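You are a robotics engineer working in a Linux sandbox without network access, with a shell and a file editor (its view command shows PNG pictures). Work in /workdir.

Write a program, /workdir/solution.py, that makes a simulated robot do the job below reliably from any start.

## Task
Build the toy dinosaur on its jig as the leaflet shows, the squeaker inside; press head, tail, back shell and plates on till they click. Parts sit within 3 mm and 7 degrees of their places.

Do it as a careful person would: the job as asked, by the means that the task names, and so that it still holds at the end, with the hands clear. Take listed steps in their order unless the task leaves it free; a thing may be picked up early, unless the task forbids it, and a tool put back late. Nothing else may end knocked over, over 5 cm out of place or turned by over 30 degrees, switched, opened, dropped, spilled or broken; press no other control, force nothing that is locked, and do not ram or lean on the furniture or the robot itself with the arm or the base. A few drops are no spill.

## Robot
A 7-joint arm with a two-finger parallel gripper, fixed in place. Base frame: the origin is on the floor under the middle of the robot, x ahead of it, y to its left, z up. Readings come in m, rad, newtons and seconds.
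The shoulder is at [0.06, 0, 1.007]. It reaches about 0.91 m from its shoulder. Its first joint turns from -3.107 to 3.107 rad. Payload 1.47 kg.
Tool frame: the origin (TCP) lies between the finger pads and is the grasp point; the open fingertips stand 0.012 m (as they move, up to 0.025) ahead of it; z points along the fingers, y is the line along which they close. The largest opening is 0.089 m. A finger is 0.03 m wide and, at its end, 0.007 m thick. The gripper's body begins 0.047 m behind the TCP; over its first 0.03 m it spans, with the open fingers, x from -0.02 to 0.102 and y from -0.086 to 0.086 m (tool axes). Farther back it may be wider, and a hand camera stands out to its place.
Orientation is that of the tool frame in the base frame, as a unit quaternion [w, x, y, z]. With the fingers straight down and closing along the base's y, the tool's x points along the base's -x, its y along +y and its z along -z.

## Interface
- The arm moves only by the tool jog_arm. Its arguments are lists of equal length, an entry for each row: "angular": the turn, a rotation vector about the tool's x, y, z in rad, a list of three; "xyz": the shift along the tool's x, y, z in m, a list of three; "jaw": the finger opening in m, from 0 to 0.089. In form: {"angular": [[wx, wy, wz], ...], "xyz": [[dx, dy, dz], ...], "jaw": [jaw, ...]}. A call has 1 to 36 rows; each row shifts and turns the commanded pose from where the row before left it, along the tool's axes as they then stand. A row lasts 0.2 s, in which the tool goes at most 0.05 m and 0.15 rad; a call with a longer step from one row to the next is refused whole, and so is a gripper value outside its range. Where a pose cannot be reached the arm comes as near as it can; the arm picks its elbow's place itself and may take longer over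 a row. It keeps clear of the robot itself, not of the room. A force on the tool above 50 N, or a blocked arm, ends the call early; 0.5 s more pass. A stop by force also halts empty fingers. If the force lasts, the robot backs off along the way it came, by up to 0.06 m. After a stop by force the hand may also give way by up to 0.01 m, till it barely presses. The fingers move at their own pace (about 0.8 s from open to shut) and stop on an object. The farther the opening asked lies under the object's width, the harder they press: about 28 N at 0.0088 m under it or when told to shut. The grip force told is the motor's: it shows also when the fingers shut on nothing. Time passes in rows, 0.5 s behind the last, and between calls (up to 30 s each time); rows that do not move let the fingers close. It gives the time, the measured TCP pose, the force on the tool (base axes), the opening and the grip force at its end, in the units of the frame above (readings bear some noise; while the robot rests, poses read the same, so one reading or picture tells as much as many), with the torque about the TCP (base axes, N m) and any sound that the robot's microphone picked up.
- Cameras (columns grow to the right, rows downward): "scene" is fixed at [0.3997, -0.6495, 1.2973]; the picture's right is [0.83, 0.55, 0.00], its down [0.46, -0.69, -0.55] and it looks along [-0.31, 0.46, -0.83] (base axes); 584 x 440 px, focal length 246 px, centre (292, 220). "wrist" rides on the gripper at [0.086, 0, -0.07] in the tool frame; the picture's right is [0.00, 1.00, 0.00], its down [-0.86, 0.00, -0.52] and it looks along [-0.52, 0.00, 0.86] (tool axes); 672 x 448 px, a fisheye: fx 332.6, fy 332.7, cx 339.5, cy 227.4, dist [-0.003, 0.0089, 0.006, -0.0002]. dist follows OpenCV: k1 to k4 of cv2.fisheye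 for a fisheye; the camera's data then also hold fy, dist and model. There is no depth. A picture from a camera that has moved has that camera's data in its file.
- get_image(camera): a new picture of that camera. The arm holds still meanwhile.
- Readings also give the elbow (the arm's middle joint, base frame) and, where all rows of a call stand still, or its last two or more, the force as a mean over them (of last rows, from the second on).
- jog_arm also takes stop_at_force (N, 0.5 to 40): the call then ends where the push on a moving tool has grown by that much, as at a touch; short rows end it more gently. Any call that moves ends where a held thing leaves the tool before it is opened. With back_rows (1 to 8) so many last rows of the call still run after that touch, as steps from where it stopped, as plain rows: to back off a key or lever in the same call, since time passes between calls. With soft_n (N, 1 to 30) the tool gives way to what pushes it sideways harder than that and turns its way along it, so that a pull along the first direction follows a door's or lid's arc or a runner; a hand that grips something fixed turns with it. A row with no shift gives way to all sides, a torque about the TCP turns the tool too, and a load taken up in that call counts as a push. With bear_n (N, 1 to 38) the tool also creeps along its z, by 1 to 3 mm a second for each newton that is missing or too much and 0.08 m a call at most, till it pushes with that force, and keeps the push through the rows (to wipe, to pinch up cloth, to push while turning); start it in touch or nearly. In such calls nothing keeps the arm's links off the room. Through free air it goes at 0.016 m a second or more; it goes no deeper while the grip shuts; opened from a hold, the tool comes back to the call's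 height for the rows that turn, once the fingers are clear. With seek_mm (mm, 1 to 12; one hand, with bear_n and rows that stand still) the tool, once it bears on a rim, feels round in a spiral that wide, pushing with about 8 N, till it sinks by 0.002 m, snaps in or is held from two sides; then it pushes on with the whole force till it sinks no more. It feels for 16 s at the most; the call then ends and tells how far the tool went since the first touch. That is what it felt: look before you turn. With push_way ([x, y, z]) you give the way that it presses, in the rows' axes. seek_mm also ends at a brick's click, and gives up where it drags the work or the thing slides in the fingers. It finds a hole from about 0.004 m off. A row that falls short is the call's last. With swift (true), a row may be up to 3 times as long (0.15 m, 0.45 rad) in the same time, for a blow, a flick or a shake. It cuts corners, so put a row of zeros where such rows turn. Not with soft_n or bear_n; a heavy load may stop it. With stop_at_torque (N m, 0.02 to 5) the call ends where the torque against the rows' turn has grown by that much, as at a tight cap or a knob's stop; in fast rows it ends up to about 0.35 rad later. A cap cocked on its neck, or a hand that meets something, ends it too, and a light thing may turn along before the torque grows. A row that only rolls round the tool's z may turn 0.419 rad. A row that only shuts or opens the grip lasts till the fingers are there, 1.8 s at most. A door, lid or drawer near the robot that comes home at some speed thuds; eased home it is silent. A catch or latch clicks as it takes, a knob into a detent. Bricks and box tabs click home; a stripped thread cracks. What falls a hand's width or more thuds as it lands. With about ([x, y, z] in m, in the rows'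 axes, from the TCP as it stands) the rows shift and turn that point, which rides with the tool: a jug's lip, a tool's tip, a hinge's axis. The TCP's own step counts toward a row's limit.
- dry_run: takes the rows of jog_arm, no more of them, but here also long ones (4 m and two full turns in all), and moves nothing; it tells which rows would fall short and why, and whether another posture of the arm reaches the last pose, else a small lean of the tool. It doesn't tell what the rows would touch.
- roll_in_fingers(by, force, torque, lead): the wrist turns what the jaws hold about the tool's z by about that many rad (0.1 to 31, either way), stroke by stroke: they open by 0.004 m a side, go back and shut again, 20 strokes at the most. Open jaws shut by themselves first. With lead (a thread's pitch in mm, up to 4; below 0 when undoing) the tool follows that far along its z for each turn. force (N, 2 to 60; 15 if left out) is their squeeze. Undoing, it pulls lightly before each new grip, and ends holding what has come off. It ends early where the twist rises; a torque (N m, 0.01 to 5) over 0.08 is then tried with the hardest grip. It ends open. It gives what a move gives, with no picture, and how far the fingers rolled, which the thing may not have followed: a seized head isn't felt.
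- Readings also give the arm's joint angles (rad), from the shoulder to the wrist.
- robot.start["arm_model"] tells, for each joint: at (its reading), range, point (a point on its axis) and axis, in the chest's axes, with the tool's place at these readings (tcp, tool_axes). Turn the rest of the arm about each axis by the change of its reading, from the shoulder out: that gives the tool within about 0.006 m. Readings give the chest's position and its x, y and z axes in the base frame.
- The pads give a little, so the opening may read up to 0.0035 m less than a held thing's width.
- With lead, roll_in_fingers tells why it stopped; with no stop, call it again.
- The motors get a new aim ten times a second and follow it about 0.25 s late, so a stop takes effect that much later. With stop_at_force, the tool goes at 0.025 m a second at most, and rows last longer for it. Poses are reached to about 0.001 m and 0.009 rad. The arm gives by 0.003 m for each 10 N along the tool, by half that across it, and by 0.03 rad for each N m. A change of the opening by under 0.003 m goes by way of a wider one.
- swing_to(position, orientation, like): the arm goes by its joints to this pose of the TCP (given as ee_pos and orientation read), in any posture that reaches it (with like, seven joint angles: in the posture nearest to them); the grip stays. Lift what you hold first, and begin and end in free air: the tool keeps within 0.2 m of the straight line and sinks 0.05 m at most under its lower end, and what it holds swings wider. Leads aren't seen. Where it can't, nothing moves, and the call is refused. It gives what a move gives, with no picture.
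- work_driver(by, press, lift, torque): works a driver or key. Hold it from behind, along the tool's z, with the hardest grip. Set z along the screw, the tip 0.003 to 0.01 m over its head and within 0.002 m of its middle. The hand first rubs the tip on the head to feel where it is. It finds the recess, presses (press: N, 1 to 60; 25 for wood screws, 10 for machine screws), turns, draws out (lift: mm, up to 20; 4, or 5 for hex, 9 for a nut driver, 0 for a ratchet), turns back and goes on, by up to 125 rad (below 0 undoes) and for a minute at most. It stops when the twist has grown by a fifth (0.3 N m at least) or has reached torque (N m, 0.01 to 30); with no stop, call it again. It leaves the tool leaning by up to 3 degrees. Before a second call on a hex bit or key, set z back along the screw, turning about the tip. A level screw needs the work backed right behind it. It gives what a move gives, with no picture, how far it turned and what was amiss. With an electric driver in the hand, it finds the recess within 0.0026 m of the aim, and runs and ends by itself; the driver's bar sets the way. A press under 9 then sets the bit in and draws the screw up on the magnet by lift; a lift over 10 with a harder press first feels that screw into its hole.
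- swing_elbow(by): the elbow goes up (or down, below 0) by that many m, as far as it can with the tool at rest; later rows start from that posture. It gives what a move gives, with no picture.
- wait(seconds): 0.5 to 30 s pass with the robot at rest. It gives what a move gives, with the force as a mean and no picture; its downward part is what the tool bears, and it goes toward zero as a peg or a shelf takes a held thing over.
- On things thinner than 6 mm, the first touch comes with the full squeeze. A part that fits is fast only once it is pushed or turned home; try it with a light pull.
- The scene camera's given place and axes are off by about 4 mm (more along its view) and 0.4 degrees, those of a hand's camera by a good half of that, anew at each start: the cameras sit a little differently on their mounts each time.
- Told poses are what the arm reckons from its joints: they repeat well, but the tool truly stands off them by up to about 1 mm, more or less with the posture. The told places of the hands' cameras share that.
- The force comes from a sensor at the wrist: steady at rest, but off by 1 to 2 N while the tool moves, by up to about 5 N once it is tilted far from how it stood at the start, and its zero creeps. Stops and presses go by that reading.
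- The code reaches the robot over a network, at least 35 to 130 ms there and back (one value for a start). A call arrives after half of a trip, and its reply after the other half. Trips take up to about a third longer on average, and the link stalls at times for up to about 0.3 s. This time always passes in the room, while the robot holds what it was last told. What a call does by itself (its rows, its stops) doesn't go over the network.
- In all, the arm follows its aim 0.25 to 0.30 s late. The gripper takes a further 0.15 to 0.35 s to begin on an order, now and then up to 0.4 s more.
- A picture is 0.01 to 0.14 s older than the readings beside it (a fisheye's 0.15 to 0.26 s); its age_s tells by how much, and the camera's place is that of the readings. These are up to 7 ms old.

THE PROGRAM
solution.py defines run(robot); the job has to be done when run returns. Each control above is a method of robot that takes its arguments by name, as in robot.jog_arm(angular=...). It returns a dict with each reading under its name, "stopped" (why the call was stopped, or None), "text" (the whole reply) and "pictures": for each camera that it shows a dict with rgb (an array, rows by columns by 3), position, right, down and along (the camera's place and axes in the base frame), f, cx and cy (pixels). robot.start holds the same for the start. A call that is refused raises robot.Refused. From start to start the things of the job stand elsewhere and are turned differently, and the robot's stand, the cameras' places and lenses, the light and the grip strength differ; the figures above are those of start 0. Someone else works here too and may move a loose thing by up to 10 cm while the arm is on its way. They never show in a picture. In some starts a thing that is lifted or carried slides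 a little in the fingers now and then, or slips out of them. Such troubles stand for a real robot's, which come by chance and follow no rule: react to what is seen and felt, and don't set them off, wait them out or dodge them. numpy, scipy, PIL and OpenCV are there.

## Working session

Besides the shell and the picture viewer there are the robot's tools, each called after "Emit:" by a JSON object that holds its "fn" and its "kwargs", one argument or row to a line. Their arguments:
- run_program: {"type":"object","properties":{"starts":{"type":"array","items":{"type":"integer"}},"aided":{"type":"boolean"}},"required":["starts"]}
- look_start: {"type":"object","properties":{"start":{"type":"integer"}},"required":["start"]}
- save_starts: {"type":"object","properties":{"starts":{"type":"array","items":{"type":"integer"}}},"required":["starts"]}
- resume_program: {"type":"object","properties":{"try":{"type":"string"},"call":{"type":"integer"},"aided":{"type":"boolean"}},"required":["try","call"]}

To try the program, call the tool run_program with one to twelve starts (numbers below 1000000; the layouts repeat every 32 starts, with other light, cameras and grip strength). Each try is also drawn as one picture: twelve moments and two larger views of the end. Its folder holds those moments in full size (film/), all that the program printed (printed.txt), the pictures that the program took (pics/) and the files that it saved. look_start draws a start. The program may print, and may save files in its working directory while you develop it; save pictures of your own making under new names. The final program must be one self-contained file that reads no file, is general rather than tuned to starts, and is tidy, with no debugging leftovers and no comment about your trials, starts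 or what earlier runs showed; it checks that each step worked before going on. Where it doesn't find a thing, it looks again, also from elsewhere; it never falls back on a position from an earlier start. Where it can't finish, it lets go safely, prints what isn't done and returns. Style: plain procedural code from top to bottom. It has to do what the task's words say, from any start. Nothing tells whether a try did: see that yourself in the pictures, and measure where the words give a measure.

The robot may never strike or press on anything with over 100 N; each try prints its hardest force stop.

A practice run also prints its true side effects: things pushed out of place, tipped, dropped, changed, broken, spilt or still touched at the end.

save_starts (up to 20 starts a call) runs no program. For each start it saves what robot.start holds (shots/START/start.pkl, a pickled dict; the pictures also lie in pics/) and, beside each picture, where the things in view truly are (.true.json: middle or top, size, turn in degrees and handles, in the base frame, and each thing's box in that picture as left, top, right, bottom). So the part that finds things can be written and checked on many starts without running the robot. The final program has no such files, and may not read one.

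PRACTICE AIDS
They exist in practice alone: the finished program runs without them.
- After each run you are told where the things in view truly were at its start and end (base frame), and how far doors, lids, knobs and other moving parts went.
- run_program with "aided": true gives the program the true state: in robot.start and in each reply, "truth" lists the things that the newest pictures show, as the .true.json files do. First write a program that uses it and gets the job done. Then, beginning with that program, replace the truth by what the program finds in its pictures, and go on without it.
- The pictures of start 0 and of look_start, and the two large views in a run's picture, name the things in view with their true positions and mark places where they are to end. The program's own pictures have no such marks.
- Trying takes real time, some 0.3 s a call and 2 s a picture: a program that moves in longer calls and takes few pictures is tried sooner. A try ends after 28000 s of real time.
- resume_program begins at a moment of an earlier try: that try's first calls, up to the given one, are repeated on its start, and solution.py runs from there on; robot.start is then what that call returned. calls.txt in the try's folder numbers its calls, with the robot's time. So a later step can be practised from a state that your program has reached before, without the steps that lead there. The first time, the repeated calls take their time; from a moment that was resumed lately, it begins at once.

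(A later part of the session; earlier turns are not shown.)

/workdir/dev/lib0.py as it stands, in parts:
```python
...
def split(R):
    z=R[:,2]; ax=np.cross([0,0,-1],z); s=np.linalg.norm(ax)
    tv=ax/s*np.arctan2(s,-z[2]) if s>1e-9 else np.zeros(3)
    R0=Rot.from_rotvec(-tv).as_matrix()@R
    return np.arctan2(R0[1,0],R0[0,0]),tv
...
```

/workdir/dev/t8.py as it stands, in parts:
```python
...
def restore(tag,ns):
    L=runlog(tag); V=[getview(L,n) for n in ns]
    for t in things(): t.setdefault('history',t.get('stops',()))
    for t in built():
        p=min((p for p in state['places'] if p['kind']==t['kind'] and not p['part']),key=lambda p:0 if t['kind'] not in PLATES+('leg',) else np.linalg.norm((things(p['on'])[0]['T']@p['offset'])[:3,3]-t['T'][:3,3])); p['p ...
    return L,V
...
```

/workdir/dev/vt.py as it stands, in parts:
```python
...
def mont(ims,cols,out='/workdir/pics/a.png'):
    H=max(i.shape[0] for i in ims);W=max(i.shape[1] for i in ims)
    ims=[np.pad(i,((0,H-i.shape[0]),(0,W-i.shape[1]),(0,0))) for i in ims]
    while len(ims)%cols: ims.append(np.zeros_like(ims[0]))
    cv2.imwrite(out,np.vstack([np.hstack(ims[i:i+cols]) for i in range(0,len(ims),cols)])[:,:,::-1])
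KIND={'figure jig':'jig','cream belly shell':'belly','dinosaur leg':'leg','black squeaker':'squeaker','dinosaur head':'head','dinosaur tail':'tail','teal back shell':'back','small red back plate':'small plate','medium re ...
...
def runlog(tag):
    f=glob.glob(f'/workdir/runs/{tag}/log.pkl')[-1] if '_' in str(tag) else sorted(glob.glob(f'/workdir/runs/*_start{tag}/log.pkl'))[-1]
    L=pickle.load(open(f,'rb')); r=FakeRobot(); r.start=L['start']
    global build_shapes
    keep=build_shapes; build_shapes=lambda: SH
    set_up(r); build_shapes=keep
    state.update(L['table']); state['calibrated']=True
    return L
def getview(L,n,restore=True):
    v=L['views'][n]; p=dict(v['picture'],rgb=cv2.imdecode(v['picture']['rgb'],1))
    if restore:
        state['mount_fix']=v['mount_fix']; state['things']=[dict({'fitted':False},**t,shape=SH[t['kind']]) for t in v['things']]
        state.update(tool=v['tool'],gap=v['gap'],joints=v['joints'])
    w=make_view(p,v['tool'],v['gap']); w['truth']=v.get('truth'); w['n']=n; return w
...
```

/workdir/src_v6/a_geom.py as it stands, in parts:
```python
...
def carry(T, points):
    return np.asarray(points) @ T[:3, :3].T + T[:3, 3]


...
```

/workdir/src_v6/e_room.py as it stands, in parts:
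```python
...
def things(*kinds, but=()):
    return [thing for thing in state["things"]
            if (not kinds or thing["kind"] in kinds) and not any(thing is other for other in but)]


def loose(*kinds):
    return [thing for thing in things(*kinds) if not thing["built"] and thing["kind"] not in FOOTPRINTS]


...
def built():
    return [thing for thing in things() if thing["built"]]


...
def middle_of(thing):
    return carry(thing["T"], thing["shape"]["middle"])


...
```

View /workdir/runs/040_start446/film.png

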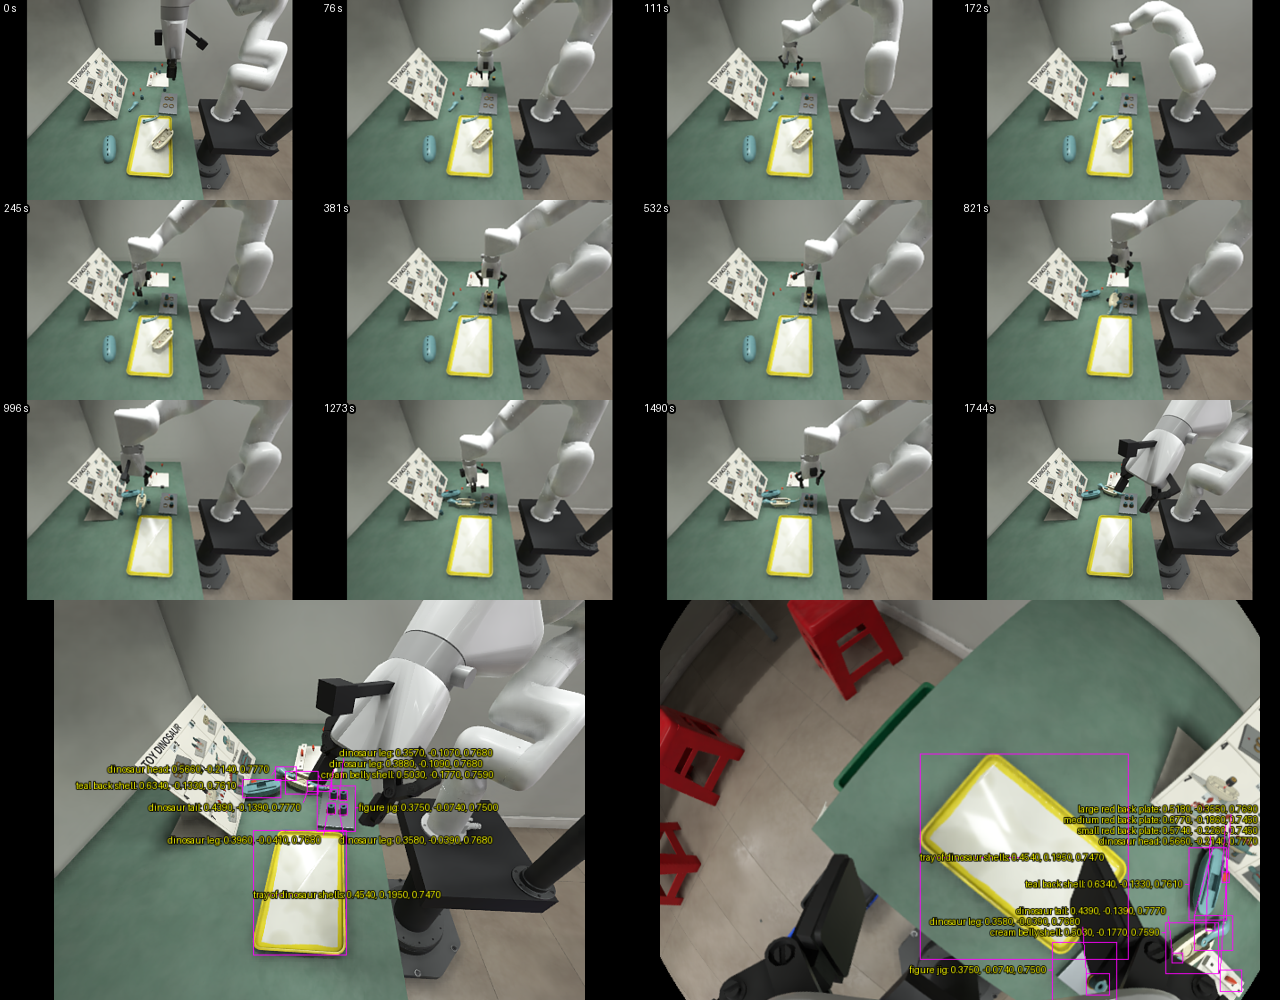

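```bash
cd /workdir && awk '{t=$1+0} t>=615 && t<=672' runs/040_start446/trace.txt | cut -c1-170; echo; awk '{t=$1+0} t>=1462' runs/040_start446/trace.txt | grep -vE "come_down floor|has_stayed" | cut -c1-150 | head -30; echo ==445;  awk '/LOST back/{f=1} {a[NR]=$0} f&&!s{s=NR} END{for(i=s-9;i<=NR&&i<s+42;i++)print a[i]}' runs/040_start445/trace.txt | grep -vE "come_down floor|has_stayed" | cut -c1-150
cat > dev/t19.py <<'EOF'
exec(open('/workdir/dev/t8.py').read().split("if __name__")[0])
L,V=restore(sys.argv[1],[int(a)-1 for a in sys.argv[3:]])
mont([cv2.resize(np.ascontiguousarray(v['rgb'][::-1,::-1]),None,fx=0.9,fy=0.9,interpolation=cv2.INTER_AREA) for v in V],int(sys.argv[2]))
EOF
OMP_NUM_THREADS=1 python3 dev/t19.py 040_start446 2 99 100 101 102
```

```text
619s c439 v96 inspect back [654.1 242.9 761.1] r0.07 -> back [652.8 241.9 761. ] q0.91 L0 h110 views 2
619s c439 v96 plan_step back c1.5(p0.2 q0.2) y0 s-3 d2 t15/15 m7
637s c449 v97 pick_up True gap 58.5/59.0
642s c454 v98 aim hand q0.30 [-0. -0.  0.] [ 0. -0. -0.] goal [-0.7  1.8 -0.2]
648s c457 v98 hover BLOCKED h14 short 23.7 F[-0.5, 0.0, -0.8]
649s c459 v99 aim hand q0.30 [-0. -0.  0.] [ 0.  0. -0.] goal [-0.9  2.3 -0.6]
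653s c461 v99 hover BLOCKED h12 short 23.7 F[-0.8, -0.1, -0.8]
656s c464 v99 hover BLOCKED h14 short 23.5 F[-0.8, 0.1, -0.9]
657s c466 v100 aim hand q0.30 [ 0.  0. -0.] [ 0.  0. -0.] goal [-1.4  1.9 -0.4]
661s c468 v100 hover BLOCKED h12 short 23.5 F[-0.9, -0.1, -0.8]
665s c471 v100 hover BLOCKED h14 short 23.4 F[-0.9, 0.1, -0.9]
666s c473 v101 aim hand q0.30 [ 0. -0. -0.] [ 0.  0. -0.] goal [-1.1  1.9 -0.2]
666s c473 v101 set_in FAILED short 31.0 F[-0.7, -0.1, -1.0]
666s c473 v101 deliver FAILED gap 51.3
671s c476 v102 STOPPED the held thing left the tool; the commanded pose is now the measured one
671s c476 v102 travel FAILED miss 122.9 goal [536.6 -69.1 836.6] j [-0.2  0.2  0.   2.2  0.4  0.7 -1.6] at [-0.3 -0.1  0.   2.5  0.3  0.8 -1.9]
671s c476 v102 deliver FAILED gap 8.7

1462s c731 v166 pick_up True gap 21.3/22.5
1468s c735 v167 aim hand q0.52 [-2.2  0.4 -0.3] [-0.1  0.6  0. ] goal [ 0.4  0.4 -0.1]
1474s c739 v168 aim hand q0.65 [ 0.2  0.3 -0.3] [-0.1 -0.4  0.1] goal [-0.2  0.2  0.3]
1477s c741 v168 set_in ok short -0.3 F[-0.3, -0.2, 0.5] 3N:10.5
1488s c751 v170 sits leg home [0.3 0.6 0.2] 0.0 cs0.71
1494s c757 v172 sits leg home [-0.6  1.6  0.1] 0.0 cs0.78
1494s c757 v172 sits leg home [-1.5 -0.9  0.1] 0.0 cs0.77
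1494s c757 v172 sits leg home [0.1 0.3 0.1] 0.0 cs0.72
1494s c757 v172 sits leg home [ 0.1 -0.9 -0.2] 0.0 cs0.71
1501s c763 v174 inspect belly [552.5 -54.4 758.4] r0.07 -> belly [552.9 -54.4 758.8] q0.72 L0 h4 views 2
1501s c763 v174 plan_step belly c0.3(p0.1 q0.1) y0 s0 d9 t15/15 m7
1537s c773 v175 pick_up True gap 58.5/58.6
1542s c777 v176 locate FAILED jig
1542s c777 v176 aim hand q0.62 [ 0.5  0.5 -0.1] [ 0.1  0.1 -0.1] goal None
1542s c777 v176 deliver FAILED gap 58.5
1546s c782 v178 aim hand q0.63 [-0.6 -0.1 -0.5] [ 0.2 -0.  -0.2] goal [0. 0. 0.]
1556s c788 v178 give_up set down
1568s c801 v182 overview 
1599s c807 v184 inspect belly [444.1 -79.8 763.4] r0.1 -> belly [527.1 -51.5 758.8] q0.74 L0 h-0 views 2
1612s c813 v186 sits leg home [0.1 0.9 0.4] 0.0 cs0.81
1612s c813 v186 sits leg near [ 2.3 -0.   0.3] 0.0 cs0.91
1618s c819 v188 sits leg home [-0.6  0.9  0.7] 0.0 cs0.90
1618s c819 v188 sits leg home [ 0.1 -0.2 -0.1] 0.0 cs0.73
1618s c819 v188 sits leg home [-1.   0.  -0.3] 0.0 cs0.89
1618s c819 v188 plan_step belly c0.3(p0.1 q0.1) y0 s0 d9 t15/15 m7
1632s c830 v189 pick_up True gap 58.5/58.6
1636s c834 v190 locate FAILED jig
1636s c834 v190 aim hand q0.60 [0.7 0.6 0.1] [ 0.1  0.4 -0.2] goal None
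1636s c834 v190 deliver FAILED gap 58.5
1642s c840 v192 aim hand q0.62 [-1.1 -0.2 -0.5] [ 0.2 -0.1  0.1] goal [0. 0. 0.]
==445
651s c421 v86 sits squeaker home [0.3 0.4 0.3] 0.0 cs0.98
651s c421 v86 sits head home [0.1 0.3 0. ] -0.0 cs0.82
651s c421 v86 sits tail home [ 0.5 -0.2  0. ] -1.4 cs0.79
658s c427 v88 inspect back [505.3 229.4 767.4] r0.07 -> back [504.4 230.8 766.7] q0.81 L2 h5 views 2
658s c427 v88 plan_step back c0.7(p0.1 q0.1) y0 s0 d4 t2/0 m7
673s c437 v89 pick_up True gap 58.8/59.0
676s c439 v89 STOPPED the held thing left the tool; the commanded pose is now the measured one
676s c439 v89 travel FAILED miss 23.7 goal [ 524.  -265.8  868.8] j [-0.5  0.3  0.   1.9  0.   0.9 -0.7] at [-0.5  0.3  0.   1.9 -0.   0.9 -0.6]
676s c440 v89 give_up LOST back
701s c456 v94 inspect back [ 532.1 -245.   755. ] r0.16 -> None views 3
717s c468 v98 overview 
738s c474 v100 inspect back [580.4  96.5 765.1] r0.07 -> back [582.3  94.  773.9] q0.87 L15 r3 h11 views 2
748s c480 v102 sits belly home [-0.5 -0.1 -0.1] -0.2 cs0.85
748s c480 v102 sits squeaker home [0.1 0.1 0.1] 0.0 cs0.98
748s c480 v102 sits head home [-0.2 -0.1  0.1] 0.1 cs0.84
748s c480 v102 sits tail home [0.3 0.1 0. ] -1.9 cs0.78
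748s c480 v102 plan_step back c0.7(p0.1 q0.1) y0 s0 d4 t15/0 m7
764s c490 v103 pick_up True gap 58.8/59.0
766s c492 v103 STOPPED the held thing left the tool; the commanded pose is now the measured one
766s c492 v103 travel FAILED miss 285.4 goal [ 524.  -265.6  868.7] j [-0.5  0.3  0.   1.9  0.   0.9 -0.7] at [-0.   0.5 -0.   1.7  0.   1.1 -0.2]
767s c493 v103 give_up LOST back
786s c506 v107 inspect back [593.6  -8.6 755. ] r0.16 -> back [579.9 100.2 773.7] q0.92 L16 r3 h11 views 2
798s c512 v109 inspect back [579.9 100.2 773.7] r0.07 -> back [578.8 100.1 774.1] q0.75 L17 r-7 h11 views 2
809s c518 v111 sits belly home [-0.7 -0.4  0.3] -0.1 cs0.87
809s c518 v111 sits squeaker home [0.1 0.7 0.3] 0.0 cs0.98
809s c518 v111 sits head home [-0.1  0.2  0.2] 0.1 cs0.85
809s c518 v111 sits tail home [ 0.2 -0.6  0.1] -1.6 cs0.75
809s c518 v111 plan_step back c0.9(p0.3 q0.1) y0 s0 d4 t17/0 m7
824s c528 v112 pick_up True gap 59.2/59.0
827s c532 v113 aim hand q0.51 [-0.   0.2 -0.6] [ 0.7 -0.1 -0.2] goal [-0.1  0.1  0.2]
832s c536 v114 aim hand q0.49 [ 0.1  0.2 -0.4] [-0.  -0.1  0. ] goal [-0.2 -0.3  0.2]
839s c543 v115 aim hand q0.51 [ 0.2 -0.1  0. ] [ 0.  -0.1 -0. ] goal [ 0.2 -0.3  0.1]
846s c550 v116 aim hand q0.51 [ 0.1 -0.2  0. ] [0.1 0.1 0.1] goal [-0.3 -0.   0.1]
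853s c557 v117 aim hand q0.51 [ 0.   0.2 -0. ] [-0.  -0.1 -0.1] goal [ 0.4 -0.3  0. ]
860s c564 v118 aim hand q0.51 [ 0.  -0.  -0.1] [-0.  -0.  -0.3] goal [ 0.3 -0.2 -0. ]
867s c571 v119 aim hand q0.52 [-0.  -0.1 -0. ] [0.  0.1 0.2] goal [-0.1 -0.3  0.5]
874s c578 v120 aim hand q0.53 [ 0.2  0.  -0.1] [ 0.1 -1.5  0. ] goal [ 0.  -0.1  0.4]
881s c585 v121 aim hand q0.52 [-0.3  0.1 -0.4] [0.  1.5 0.1] goal [-0.  -0.   0.2]
888s c592 v122 aim hand q0.52 [0.2 0.1 0.2] [ 0.1  0.  -0. ] goal [-0.3 -0.3  0.5]
895s c599 v123 aim hand q0.53 [-0.  -0.1  0.1] [ 0.   0.  -0.1] goal [ 0.8 -0.1 -0. ]
902s c606 v124 aim hand q0.52 [-0.1  0.1 -0.5] [0.  0.4 0.1] goal [0.7 0.1 0.1]
907s c610 v124 set_in FAILED short 13.4 F[-0.5, -0.6, -0.1] 3N:6.5 5N:0.0 3N:6.1 5N:0.2 3N:5.6 5N:0.1 3N:6.1 5N:0.4 3N:5.0 5N:0.1 3N:1.0 5N:1.4 3N:1.8
907s c610 v124 deliver FAILED gap 59.2
913s c617 v126 aim hand q0.46 [ 0.   0.2 -0.3] [-0.2  0.6  0.3] goal [0. 0. 0.]
923s c623 v126 give_up set down
941s c636 v130 overview 
963s c642 v132 inspect back [ 514.1 -196.   763.8] r0.1 -> back [ 523.9 -119.2  761.2] q0.93 L0 h-1 views 2
969s c648 v134 sits belly home [-0.8  0.2  0.1] -0.2 cs0.82
969s c648 v134 sits squeaker home [ 0.1 -0.   0.1] 0.0 cs0.96
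```

View /workdir/pics/a.png

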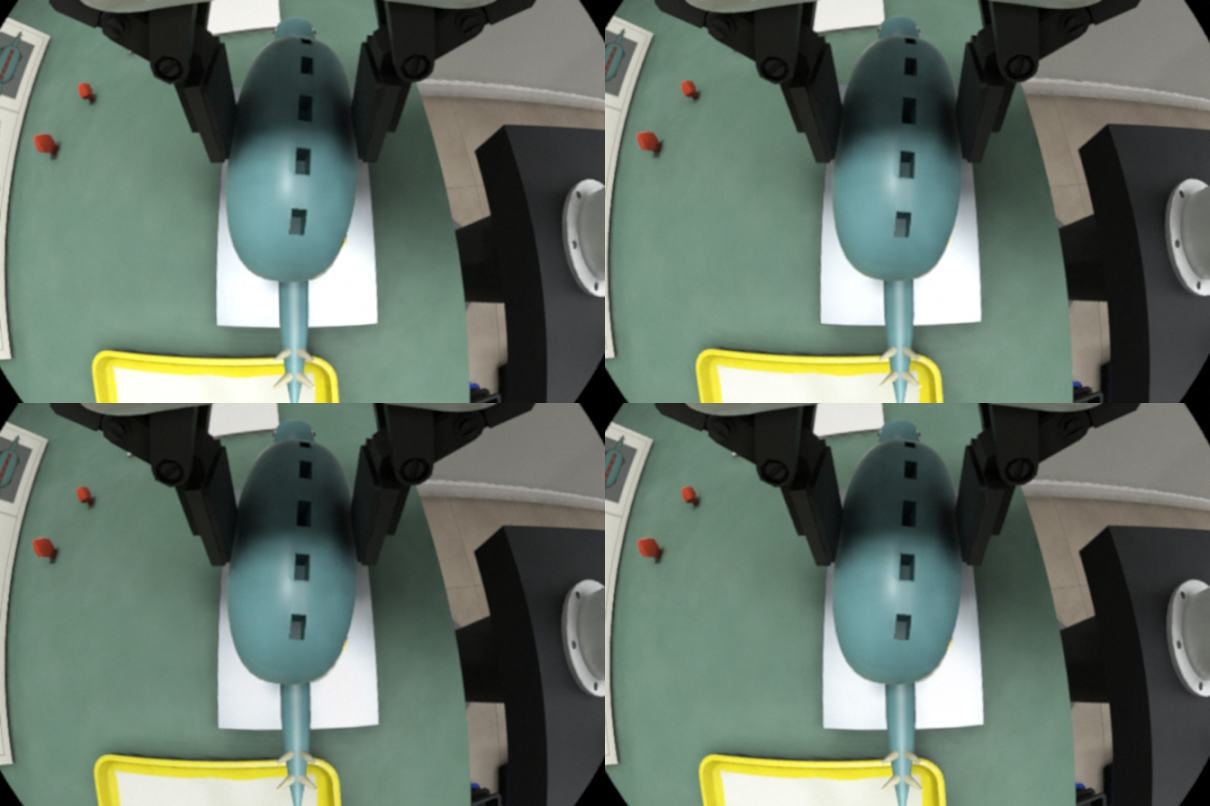

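```bash
cd /workdir && cat src/f_motion.py | sed -n 1,200p; sed -n '/^def runlog/,$p' dev/vt.py
```

```text
# ---------------------------------------------------------------- moving

def note(reply):
    """Keeps what a reply tells of the arm, and counts the catches that snap shut or pop open."""
    if "orientation" in reply:
        w, x, y, z = reply["orientation"]
        state["tool"] = pose(reply["ee_pos"], Rotation.from_quat([x, y, z, w]).as_matrix())
        state["gap"], state["joints"] = reply["finger_gap"], np.array(reply["joint angles"])
    heard = str(reply.get("heard"))
    state["clicks"] = state.get("clicks", 0) + heard.count("snap") - heard.count("pop")
    return reply


def between(a, b, share):
    return pose(a[:3, 3] + share * (b[:3, 3] - a[:3, 3]), a[:3, :3] @ turn(share * turn_vector(inverse(a) @ b)))


def jog(poses, **options):
    """Leads the tool through these poses, a row for each."""
    steps = [inverse(a) @ b for a, b in zip([state["tool"]] + poses, poses)]
    return note(state["robot"].jog_arm(angular=[turn_vector(step).tolist() for step in steps],
                                       xyz=[step[:3, 3].tolist() for step in steps],
                                       jaw=[float(state["jaw"])] * len(steps), **options))


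def slide(T, stride=0.025, rest=0, **options):
    """Takes the tool straight to a pose, at most a stride in each row."""
    start = state["tool"]
    far, wide = np.linalg.norm(T[:3, 3] - start[:3, 3]), np.linalg.norm(turn_vector(inverse(start) @ T))
    rows = int(np.clip(np.ceil(max(far / stride, wide / 0.08)), 1, 36 - rest))
    return jog([between(start, T, (i + 1) / rows) for i in range(rows)] + [T] * rest, **options)


def set_jaw(opening):
    opening = np.clip(opening, 0, WIDE_OPEN)
    if opening != state["jaw"]:
        state["jaw"] = opening
        jog([state["tool"]])


def push_down(depth, force):
    """Lowers the tool slowly. Tells whether it met that much force on the way."""
    return bool(slide(shifted(state["tool"], -UP * depth), stride=0.003, stop_at_force=force)["stopped"])


def swing(T, joints):
    """Goes to a pose by the joints or, where the robot refuses that, by rows along the same way."""
    x, y, z, w = Rotation.from_matrix(T[:3, :3]).as_quat().tolist()
    try:
        reply = note(state["robot"].swing_to(position=T[:3, 3].tolist(), orientation=[w, x, y, z], like=joints.tolist()))
    except state["robot"].Refused:
        rows = int(np.abs(joints - state["joints"]).sum() / 0.04) + 2
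        way = [arm_at(passing)[0] for passing in np.linspace(state["joints"], joints, rows)[1:]] + [T]
        for piece in (way[first:first + 36] for first in range(0, len(way), 36)):
            reply = jog(piece)
            if reply["stopped"] or miss(piece[-1]) > 0.01:
                break
    return not reply["stopped"] and miss(T) < 0.004


def miss(T):
    """How far the tool is from a pose, a radian counting as 0.1 m."""
    return np.linalg.norm(state["tool"][:3, 3] - T[:3, 3]) + 0.1 * np.linalg.norm(turn_vector(inverse(state["tool"]) @ T))


def take_view():
    note(state["robot"].wait(seconds=0.5))
    picture = note(state["robot"].get_image(camera="wrist"))["pictures"]["wrist"]
    return make_view(picture, state["tool"], state["gap"])


def downward(azimuth):
    """The tool's axes with the fingers straight down and the camera toward this azimuth."""
    return turn(UP * azimuth) @ np.diag([1.0, -1.0, -1.0])


def bearing(point):
    return np.arctan2(point[1] - state["shoulder"][1], point[0] - state["shoulder"][0])


def aimed_at(point, distance, R):
    """The tool pose with these axes whose camera looks at the point from this far."""
    camera = pose(R=R) @ state["mount"]
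    return pose(point - distance * camera[:3, 2] - camera[:3, 3], R)


def posture_cost(posture):
    """Larger for postures near full reach, near a joint's end or with the wrist straight or over."""
    joints = posture["joints"]
    return (2 * ramp(-posture["spare"], -0.02, -0.002) + 2 * ramp(abs(joints[6]), 2.5, 3.0)
            + 2 * ramp(-abs(joints[5]), -0.35, -0.1) * ramp(abs(np.sin(joints[4])), 0.05, 0.3) + ramp(abs(joints[4]), 1.2, 2.5)
            + ramp(-joints[1], 0.55, 0.9) + 5 * ramp(joints[3], 2.7, 2.95))


def nearest_posture(T, joints):
    return min(postures(T), key=lambda posture: np.abs(posture["joints"] - joints).sum(), default=None)


def carried_cloud():
    cloud, held = hand_cloud(state["gap"]), state["held"]
    return cloud if held is None else np.vstack([cloud, carry(held["in_hand"], held["shape"]["skin"][::4])])


def way_is_free(sky, cloud, a, b):
    for joints in np.linspace(a, b, int(np.abs(b - a).max() / 0.04) + 2):
        T, elbow, wrist = arm_at(joints)
        if headroom(sky, cloud, T, elbow, wrist) < -0.003 or np.linalg.norm((T[:3, 3] - state["shoulder"])[:2]) < 0.17:
            return False
    return True


def route(sky, cloud, start, goal):
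    """The lowest free way from one posture to another, as the postures to pass; None if there is none."""
    def raised(joints, lift, reach):
        T = arm_at(joints)[0]
        out = (T[:3, 3] - state["shoulder"]) * [1, 1, 0]
        for inward in np.linalg.norm(out) - min(reach, np.linalg.norm(out)) + np.array([0, 0.02, 0.05, 0.1]):
            posture = nearest_posture(shifted(T, lift * UP - inward * unit(out)), joints)
            if posture:
                return posture["joints"]
        return joints

    if way_is_free(sky, cloud, start, goal):
        return [goal]
    for lift, reach in ((0.03, 1), (0.06, 1), (0.05, 0.6), (0.1, 1), (0.1, 0.5), (0.16, 1), (0.16, 0.42), (0.3, 0.4)):
        a, b = raised(start, lift, reach), raised(goal, lift, reach)
        for stops in ([a, goal], [b, goal], [a, b, goal]):
            if all(way_is_free(sky, cloud, *leg) for leg in zip([start] + stops, stops)):
                return stops
    return None


def rise():
    """Takes the hand straight up into free air and, if it is close to a wall, away from that."""
    sky, cloud, (T, elbow, wrist) = skyline(but=[state["held"]]), carried_cloud(), arm_at(state["joints"])
    inward = unit((state["table"][:3, 3] - T[:3, 3]) * [1, 1, 0])
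    for away in np.outer((0, 0.01, 0.02, 0.04, 0.07), inward):
        lack = -headroom(sky, cloud, shifted(T, away), elbow + away, wrist + away)
        if lack < 0.5:
            break
    if 0.002 < lack < 0.5:
        slide(shifted(state["tool"], UP * min(lack + 0.004, 0.15)))
    if away.any():
        slide(shifted(state["tool"], away))


def travel(T, joints):
    """Takes the tool through free air to a pose in a given posture. Tells whether it got there."""
    rise()
    sky, cloud = skyline(but=[state["held"]]), carried_cloud()
    for _ in range(3):
        stops = route(sky, cloud, state["joints"], joints) or route(cv2.erode(sky, np.ones((3, 3))), cloud, state["joints"], joints)
        if stops or abs(state["joints"][2]) < 0.3:
            break
        slide(shifted(state["tool"], UP * 0.06))
    for stop in stops or []:
        pieces = int(np.abs(stop - state["joints"])[:6].max() / 1.1) + 1
        for passing in np.linspace(state["joints"], stop, pieces + 1)[1:]:
            if not swing(T if np.allclose(passing, joints) else arm_at(passing)[0], passing):
                return False
    return stops is not None


def screened(point, eye, group):
    return any(hidden(point[None], eye, carry(thing["T"], thing["shape"]["triangles"]))[0] for thing in group)


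def look_at(point, earlier=(), distance=0.2, tilts=(0, 0.35, 0.7, 0.95), azimuth=None):
    """Takes a picture of a point from a free place nearby, from another side than the earlier views saw it."""
    sky, cloud, out = skyline(but=[state["held"]]), carried_cloud(), bearing(point)
    screens = things("leaflet") + (built() if height_map(built())[map_cells(point[None])][0] == 0 else [])
    options = []
    for tilt in tilts:
        for side in out + 0.5 * np.arange(-5, 6):
            R = turn(tilt * np.array([np.sin(out), -np.cos(out), 0])) @ downward(side)
            along = R @ state["mount"][:3, 2]
            alike = sum(6 * ramp(-np.arccos(np.clip(along @ unit(point - camera_of(view)[:3, 3]), -1, 1)), -0.6, 0) for view in earlier)
            aside = 0 if azimuth is None else 2 * abs(wrap(side - azimuth))
            for farther in (0, 0.04, 0.09) if along[2] < -0.6 else ():
                T = aimed_at(point, distance + farther, R)
                options += [(alike + aside + 2 * abs(tilt) + 30 * farther + posture_cost(posture)
                             + 0.4 * np.abs(posture["joints"] - state["joints"]).max(), T, posture) for posture in postures(T)]
    tries = 0
    for _, T, posture in sorted(options, key=lambda option: option[0]):
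        eye = carry(T, state["mount"][:3, 3])
        if headroom(sky, cloud, T, posture["elbow"], posture["wrist"]) > 0 and not screened(point, eye, screens):
            if travel(T, posture["joints"]):
                return take_view()
            tries += 1
            if tries == 6:
                break
    return None
def runlog(tag):
    f=glob.glob(f'/workdir/runs/{tag}/log.pkl')[-1] if '_' in str(tag) else sorted(glob.glob(f'/workdir/runs/*_start{tag}/log.pkl'))[-1]
    L=pickle.load(open(f,'rb')); r=FakeRobot(); r.start=L['start']
    global build_shapes
    keep=build_shapes; build_shapes=lambda: SH
    set_up(r); build_shapes=keep
    state.update(L['table']); state['calibrated']=True
    return L
def getview(L,n,restore=True):
    v=L['views'][n]; p=dict(v['picture'],rgb=cv2.imdecode(v['picture']['rgb'],1))
    if restore:
        state['mount_fix']=v['mount_fix']; state['things']=[dict({'fitted':False},**t,shape=SH[t['kind']]) for t in v['things']]
        state.update(tool=v['tool'],gap=v['gap'],joints=v['joints'])
    w=make_view(p,v['tool'],v['gap']); w['truth']=v.get('truth'); w['n']=n; return w
def crop(view,point,half=50,z=4,items=()):
    c=pixels(view,np.array([point],float))[0]; lo=np.round(c-half)
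    im=cv2.warpAffine(view['rgb'],np.float32([[z,0,-lo[0]*z],[0,z,-lo[1]*z]]),(int(2*half*z),)*2,flags=cv2.INTER_CUBIC)
    for s,T in items:
        l=contour(s,T,view,[o for o in items if o[1] is not T],spacing=2.5)
        for p,o in zip((l['uv']-lo)*z,l['outline']): cv2.circle(im,(int(round(p[0])),int(round(p[1]))),1,(255,255,0) if o else (255,0,255),-1)
    im=np.ascontiguousarray(im[::-1,::-1]); cv2.putText(im,str(view.get('n','')),(4,16),0,0.55,(255,255,255),1)
    return im
def brief(t): return None if not t else f"{t['kind']} {(middle_of(t)*1000).round(1)} q{t['quality']:.2f} L{np.degrees(lean(t['T'])):.0f} h{np.degrees(heading(t['T'])):.0f}{'' if t['sure'] else ' UNSURE'}"
```

```bash
cd /workdir && cat > dev/t21.py <<'EOF'
import glob,re,collections,numpy as np
Q=collections.defaultdict(list); out=[]
for k in '024 026 029 030 034 037 038 039 040'.split():
  for f in sorted(glob.glob(f'/workdir/runs/{k}_*/trace.txt')):
    kind=None; aims=[]
    for l in open(f):
        m=re.search(r'plan_step (\w+)( plate)? (STAGE)?',l)
        if m: kind=m.group(1); stage=m.group(3); aims=[]; pl=l.split('plan_step')[1].strip()
        m=re.search(r'aim hand q(\S+) \[(.*?)\] \[(.*?)\]',l)
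        if m: aims.append((float(m.group(1)),np.array(m.group(2).split(),float),np.array(m.group(3).split(),float),l.split()[2]))
        if 'set_in' in l and aims:
            Q[kind].append(aims[0][0])
            q=max(a[0] for a in aims[:2]); big=max(np.linalg.norm(a[1]) for a in aims[:2])
            if q<0.4 or big>4: out.append(f"{kind:8s} {f.split('/')[-2]} {aims[0][3]} q{aims[0][0]:.2f}/{aims[1][0] if len(aims)>1 else 0:.2f} {aims[0][1]} {aims[0][2]} -> {' '.join(l.split()[4:7])} n{l.count('3N:')}")
for k,v in Q.items(): print(k,len(v),np.percentile(v,[2,10,50,90]).round(2))
print('\n'.join(sorted(out)))
EOF
python3 dev/t21.py
```

```text
leg 310 [0.6  0.71 0.8  0.86]
belly 77 [0.58 0.73 0.78 0.8 ]
squeaker 77 [0.63 0.76 0.85 0.89]
head 80 [0.57 0.6  0.68 0.74]
tail 77 [0.38 0.6  0.72 0.8 ]
back 77 [0.55 0.65 0.72 0.76]
small 165 [0.49 0.56 0.68 0.76]
medium 171 [0.53 0.61 0.72 0.81]
large 76 [0.48 0.54 0.74 0.81]
back     026_start149 v74 q0.58/0.63 [-0.5 -0.   4.9] [0.  0.1 0.3] -> ok short 1.9 n1
back     038_start428 v92 q0.72/0.78 [0.9 0.6 5.2] [ 3.9  0.3 -0.3] -> ok short 0.9 n1
back     040_start446 v98 q0.30/0.30 [-0. -0.  0.] [ 0. -0. -0.] -> FAILED short 31.0 n0
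belly    029_start188 v43 q0.69/0.81 [-0.3 -0.1 -4.6] [-3.   0.5  0.1] -> ok short 0.6 n1
large    034_start335 v96 q0.51/0.51 [0.5 0.7 6.5] [-1.4  1.3  2.8] -> ok short -7.9 n1
large    038_start436 v115 q0.51/0.54 [ 0.2 -0.5  0.4] [ 0.1 -1.  -0.5] -> ok short -7.1 n2
large    038_start436 v123 q0.59/0.58 [-0.4 -0.6 -0.8] [-0.2 -0.7  1. ] -> ok short -8.4 n1
leg      037_start403 v13 q0.57/0.70 [-1.6 -1.  -0.3] [-0.3  0.5  0.1] -> ok short 0.4 n1
small    024_start101 v118 q0.55/0.67 [-6.6 -0.3  1.8] [ 1.3 -1.6 -1. ] -> ok short 0.9 n1
small    030_start196 v120 q0.66/0.64 [ 1.8  0.3 -6.1] [-0.1 -2.1 -0.4] -> ok short 5.9 n1
small    039_start435 v125 q0.50/0.48 [ 0.3 -0.4  9.8] [ 0.6  8.3 -0.4] -> ok short 0.0 n1
tail     026_start145 v75 q0.30/0.30 [-0.  0.  0.] [-0.  0.  0.] -> ok short 10.0 n0
tail     037_start389 v76 q0.34/0.51 [ 2.3 -4.1  3.5] [-3.4 -7.  -2.7] -> ok short 4.9 n0
```

```bash
cd /workdir && cat > dev/carry.py <<'EOF'
exec(open('/workdir/dev/t8.py').read().split("if __name__")[0])
import re
def carries(runs,kinds=None):
    """(tag, kind, staged, [view numbers], position of the part before the pick, plan text, result line)"""
    for k in runs:
      for f in sorted(glob.glob(f'/workdir/runs/{k}*/trace.txt')):
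        tag=f.split('/')[-2]; cur=None; pos={}
        for l in open(f):
            m=re.search(r'inspect .*-> (\w+(?: plate)?) \[(.*?)\]',l)
            if m: pos[m.group(1)]=np.array(m.group(2).split(),float)/1000
            m=re.search(r'plan_step (\w+(?: plate)?) (STAGE)?(.*)',l)
            if m: cur=dict(tag=tag,kind=m.group(1),stage=bool(m.group(2)),views=[],pos=pos.get(m.group(1)),plan=m.group(3))
            if ' aim ' in l and cur: cur['views'].append(int(l.split()[2][1:])-1)
            if 'set_in' in l and cur:
                cur['res']=' '.join(l.split()[4:7])+f" n{l.count('3N:')}"
                if cur['views'] and (not kinds or cur['kind'] in kinds): yield cur
                cur=None
_cur=[None,None]
def load(c,n=2):
    if _cur[0]!=c['tag']: _cur[:]=c['tag'],runlog(c['tag'])
    L=_cur[1]
    V=[getview(L,k,restore=(i==0)) for i,k in enumerate(c['views'][:n])]
    for v,k in zip(V,c['views']): v['state']=dict(tool=L['views'][k]['tool'],gap=L['views'][k]['gap'])
    part=min((t for t in loose(c['kind']) if 'in_hand' in t),key=lambda t:np.linalg.norm(middle_of(t)-c['pos']))
    on={'leg':'jig','belly':'jig','squeaker':'belly','head':'belly','tail':'belly','back':'belly'}.get(c['kind'],'back')
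    bearers=things('board') if c['stage'] else [t for t in toy() if t['kind']==on]+[t for t in built() if t['kind']!=on and {'leg':'jig','belly':'jig','squeaker':'belly','head':'belly','tail':'belly','back':'belly'}.get(t['kind'],'back')==on]
    return part,bearers,V
def true_of(v,kind,near):
    tr=[x for x in (v['truth'] or []) if KIND[x['name']]==kind]
    x=min(tr,key=lambda x:np.linalg.norm(near-x['centre']),default=None)
    return None if x is None or np.linalg.norm(near-x['centre'])>0.03 else x
EOF
cat > dev/t22.py <<'EOF'
exec(open('/workdir/dev/carry.py').read())
C=list(carries(['039'],PLATES))
part,b,V=load(C[1]); print(V[0]['truth'][:2]); print(part['in_hand'],part['pinch'])
EOF
OMP_NUM_THREADS=1 python3 dev/t22.py; grep -n -B1 -A12 "def make_shape" src/b_shapes.py; sed -n '/^def hidden/,/^def contour/p' src/c_vision.py; sed -n '/^def colour_maps/,/^def /p;/^def make_view/,/^def /p' src/c_vision.py
```

```text
[{'name': 'figure jig', 'centre': [0.46, -0.095, 0.75], 'size': [0.19, 0.11, 0.02], 'yaw': -90.0, 'tilt': 0, 'foot_top_z': [0.74, 0.76]}, {'name': 'cream belly shell', 'centre': [0.46, -0.096, 0.791], 'size': [0.126, 0.059, 0.038], 'yaw': -90.0, 'tilt': 0, 'foot_top_z': [0.772, 0.81]}]
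[[ 0.9659  0.      0.2588 -0.0102]
 [ 0.     -1.      0.      0.    ]
 [ 0.2588  0.     -0.9659  0.0386]
 [ 0.      0.      0.      1.    ]] [-0.0055  0.      0.0182]
59-
60:def make_shape(colour, solids, marks=(), blinds=(), crease=1.2, spacing=2.0):
61-    """Joins solids, marks (closed lines on an upward face) and blinds (solids that only hide) into one shape."""
62-    points, edges, sides, triangles = [], [], [], []
63-    for corners, faces in solids:
64-        base = len(points)
65-        points += list(corners)
66-        triangles.append(corners[faces])
67-        a, b, c = triangles[-1].transpose(1, 0, 2)
68-        owners = {}
69-        for face, normal in zip(faces + base, unit(np.cross(b - a, c - a))):
70-            for edge in zip(face, np.roll(face, 1)):
71-                owners.setdefault(tuple(sorted(edge)), []).append(normal)
72-        edges += [edge for edge, pair in owners.items() if len(pair) == 2]
def hidden(points, eye, triangles, slack=0.8 * MM):
    """Which points have one of the triangles between them and the eye."""
    a, b, c = (triangles - eye).transpose(1, 0, 2)
    planes = np.stack([np.cross(b, c), np.cross(c, a), np.cross(a, b)])
    volume = np.einsum("ij,ij->i", a, planes[0])
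    facing = volume < -1e-14
    planes = (planes[:, facing] / volume[facing, None]).astype(np.float32)
    rays = (points - eye).astype(np.float32)
    u, v, w = planes @ rays.T
    nearer = u + v + w > 1 + slack / np.linalg.norm(rays, axis=1)
    return ((np.minimum(np.minimum(u, v), w) > 1e-6) & nearer).any(0)


def behind_hand(view, points):
    into = inverse(view["tool"])
    eye = carry(into, camera_of(view)[:3, 3])
    rays = carry(into, points) - eye
    rays[:, 1] = np.abs(rays[:, 1] + eye[1]) - np.sign(rays[:, 1] + eye[1]) * eye[1]
    eyes = np.tile(eye, (len(rays), 1))
    eyes[:, 1] *= np.sign(carry(into, points)[:, 1])
    boxes = hand_boxes(view["gap"], 0.7 * MM if state["calibrated"] else 3.5 * MM)[:SEEN_BOXES]
    crossings = (boxes[:, :, None] - eyes) / np.where(np.abs(rays) < 1e-9, 1e-9, rays)
    enter, leave = crossings.min(1).max(2), crossings.max(1).min(2)
    return ((enter < leave) & (enter < 1) & (leave > 0)).any(0)


def contour(shape, T, view, screens=(), spacing=2.5, most=450):
def colour_maps(rgb, mat):
    """How much each pixel looks like each material."""
    red, blue, level = against_mat(rgb, mat)
    lit, neutral = ramp(level, -1.7, -1.2), ramp(red + 0.5 * blue, 0.11, 0.16) * ramp(-red, -0.5, -0.38)
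    yellow = ramp(-blue, 0.12, 0.28) * ramp(red, 0.08, 0.18) * ramp(-red - 0.9 * blue, -0.35, -0.15)
    orange = ramp(cv2.GaussianBlur(yellow * ramp(red + 0.05 * blue, 0.24, 0.29), (0, 0), 1.5), 0.15, 0.4)
    teal = ramp(blue - 0.2 * red, 0.04, 0.1) * ramp(-red - blue, -0.26, -0.19) * lit
    cream = neutral * ramp(-blue, -0.045, -0.01) * ramp(blue, -0.25, -0.15) * ramp(level, -0.7, -0.4)
    r, g, b = cv2.GaussianBlur(rgb.astype(np.float32), (0, 0), 0.8).transpose(2, 0, 1)
    glare = ramp(g, 225, 245) * ramp(mat[2], 5.15, 5.25)
    return {
        "red": ramp(red, 0.45, 0.75) * ramp(red + 0.9 * blue, 0.2, 0.4),
        "teal": np.maximum(teal, glare * ramp(b - r, 16, 28) * ramp(b - g, -12, -5)),
        "yellow": yellow,
        "black": np.maximum(ramp(-level, 0.35, 0.7) * ramp(-red, -0.45, -0.3) * (1 - teal), orange),
        "pale": neutral * ramp(level, -0.6, -0.3) * ramp(blue, -0.3, -0.15),
        "cream": np.maximum(cream, glare * ramp(r - b, 4, 10) * ramp(b, 175, 200) * ramp(r - g, -8, -3)),
        "mat": ramp(-np.hypot(red, blue), -0.1, -0.05) * lit,
    }


def open_pixels(view):
def make_view(picture, tool, gap):
    rgb = picture["rgb"]
    view = {"told": told_camera(picture), "tool": tool, "gap": gap,
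            "focal": np.array([picture["f"], picture["fy"]]), "dist": picture["dist"],
            "centre": np.array([picture["cx"], picture["cy"]]), "rgb": rgb}
    seen = mat_colour(rgb)
    if state["mat"] is None:
        state["mat"] = seen
    usual = USUAL_MAT if state["mat"] is None else state["mat"]
    view["maps"] = colour_maps(rgb, seen if seen is not None and np.linalg.norm(seen[:2] - usual[:2]) < 0.1 else usual)
    smooth = cv2.GaussianBlur(rgb.astype(np.float32), (0, 0), 0.6)
    luma = smooth @ np.float32([0.3, 0.59, 0.11])
    view["tones"] = np.dstack([luma, 1.5 * (smooth[..., 0] - luma), 1.5 * (smooth[..., 2] - luma)])
    red, blue, level = log_colours(rgb, 0.6)
    view["warmth"], view["darkness"] = red - blue, -level
    view["open"] = open_pixels(view)
    return view


# ---------------------------------------------------------------- fitting shapes to the edges in pictures

def hidden(points, eye, triangles, slack=0.8 * MM):
```

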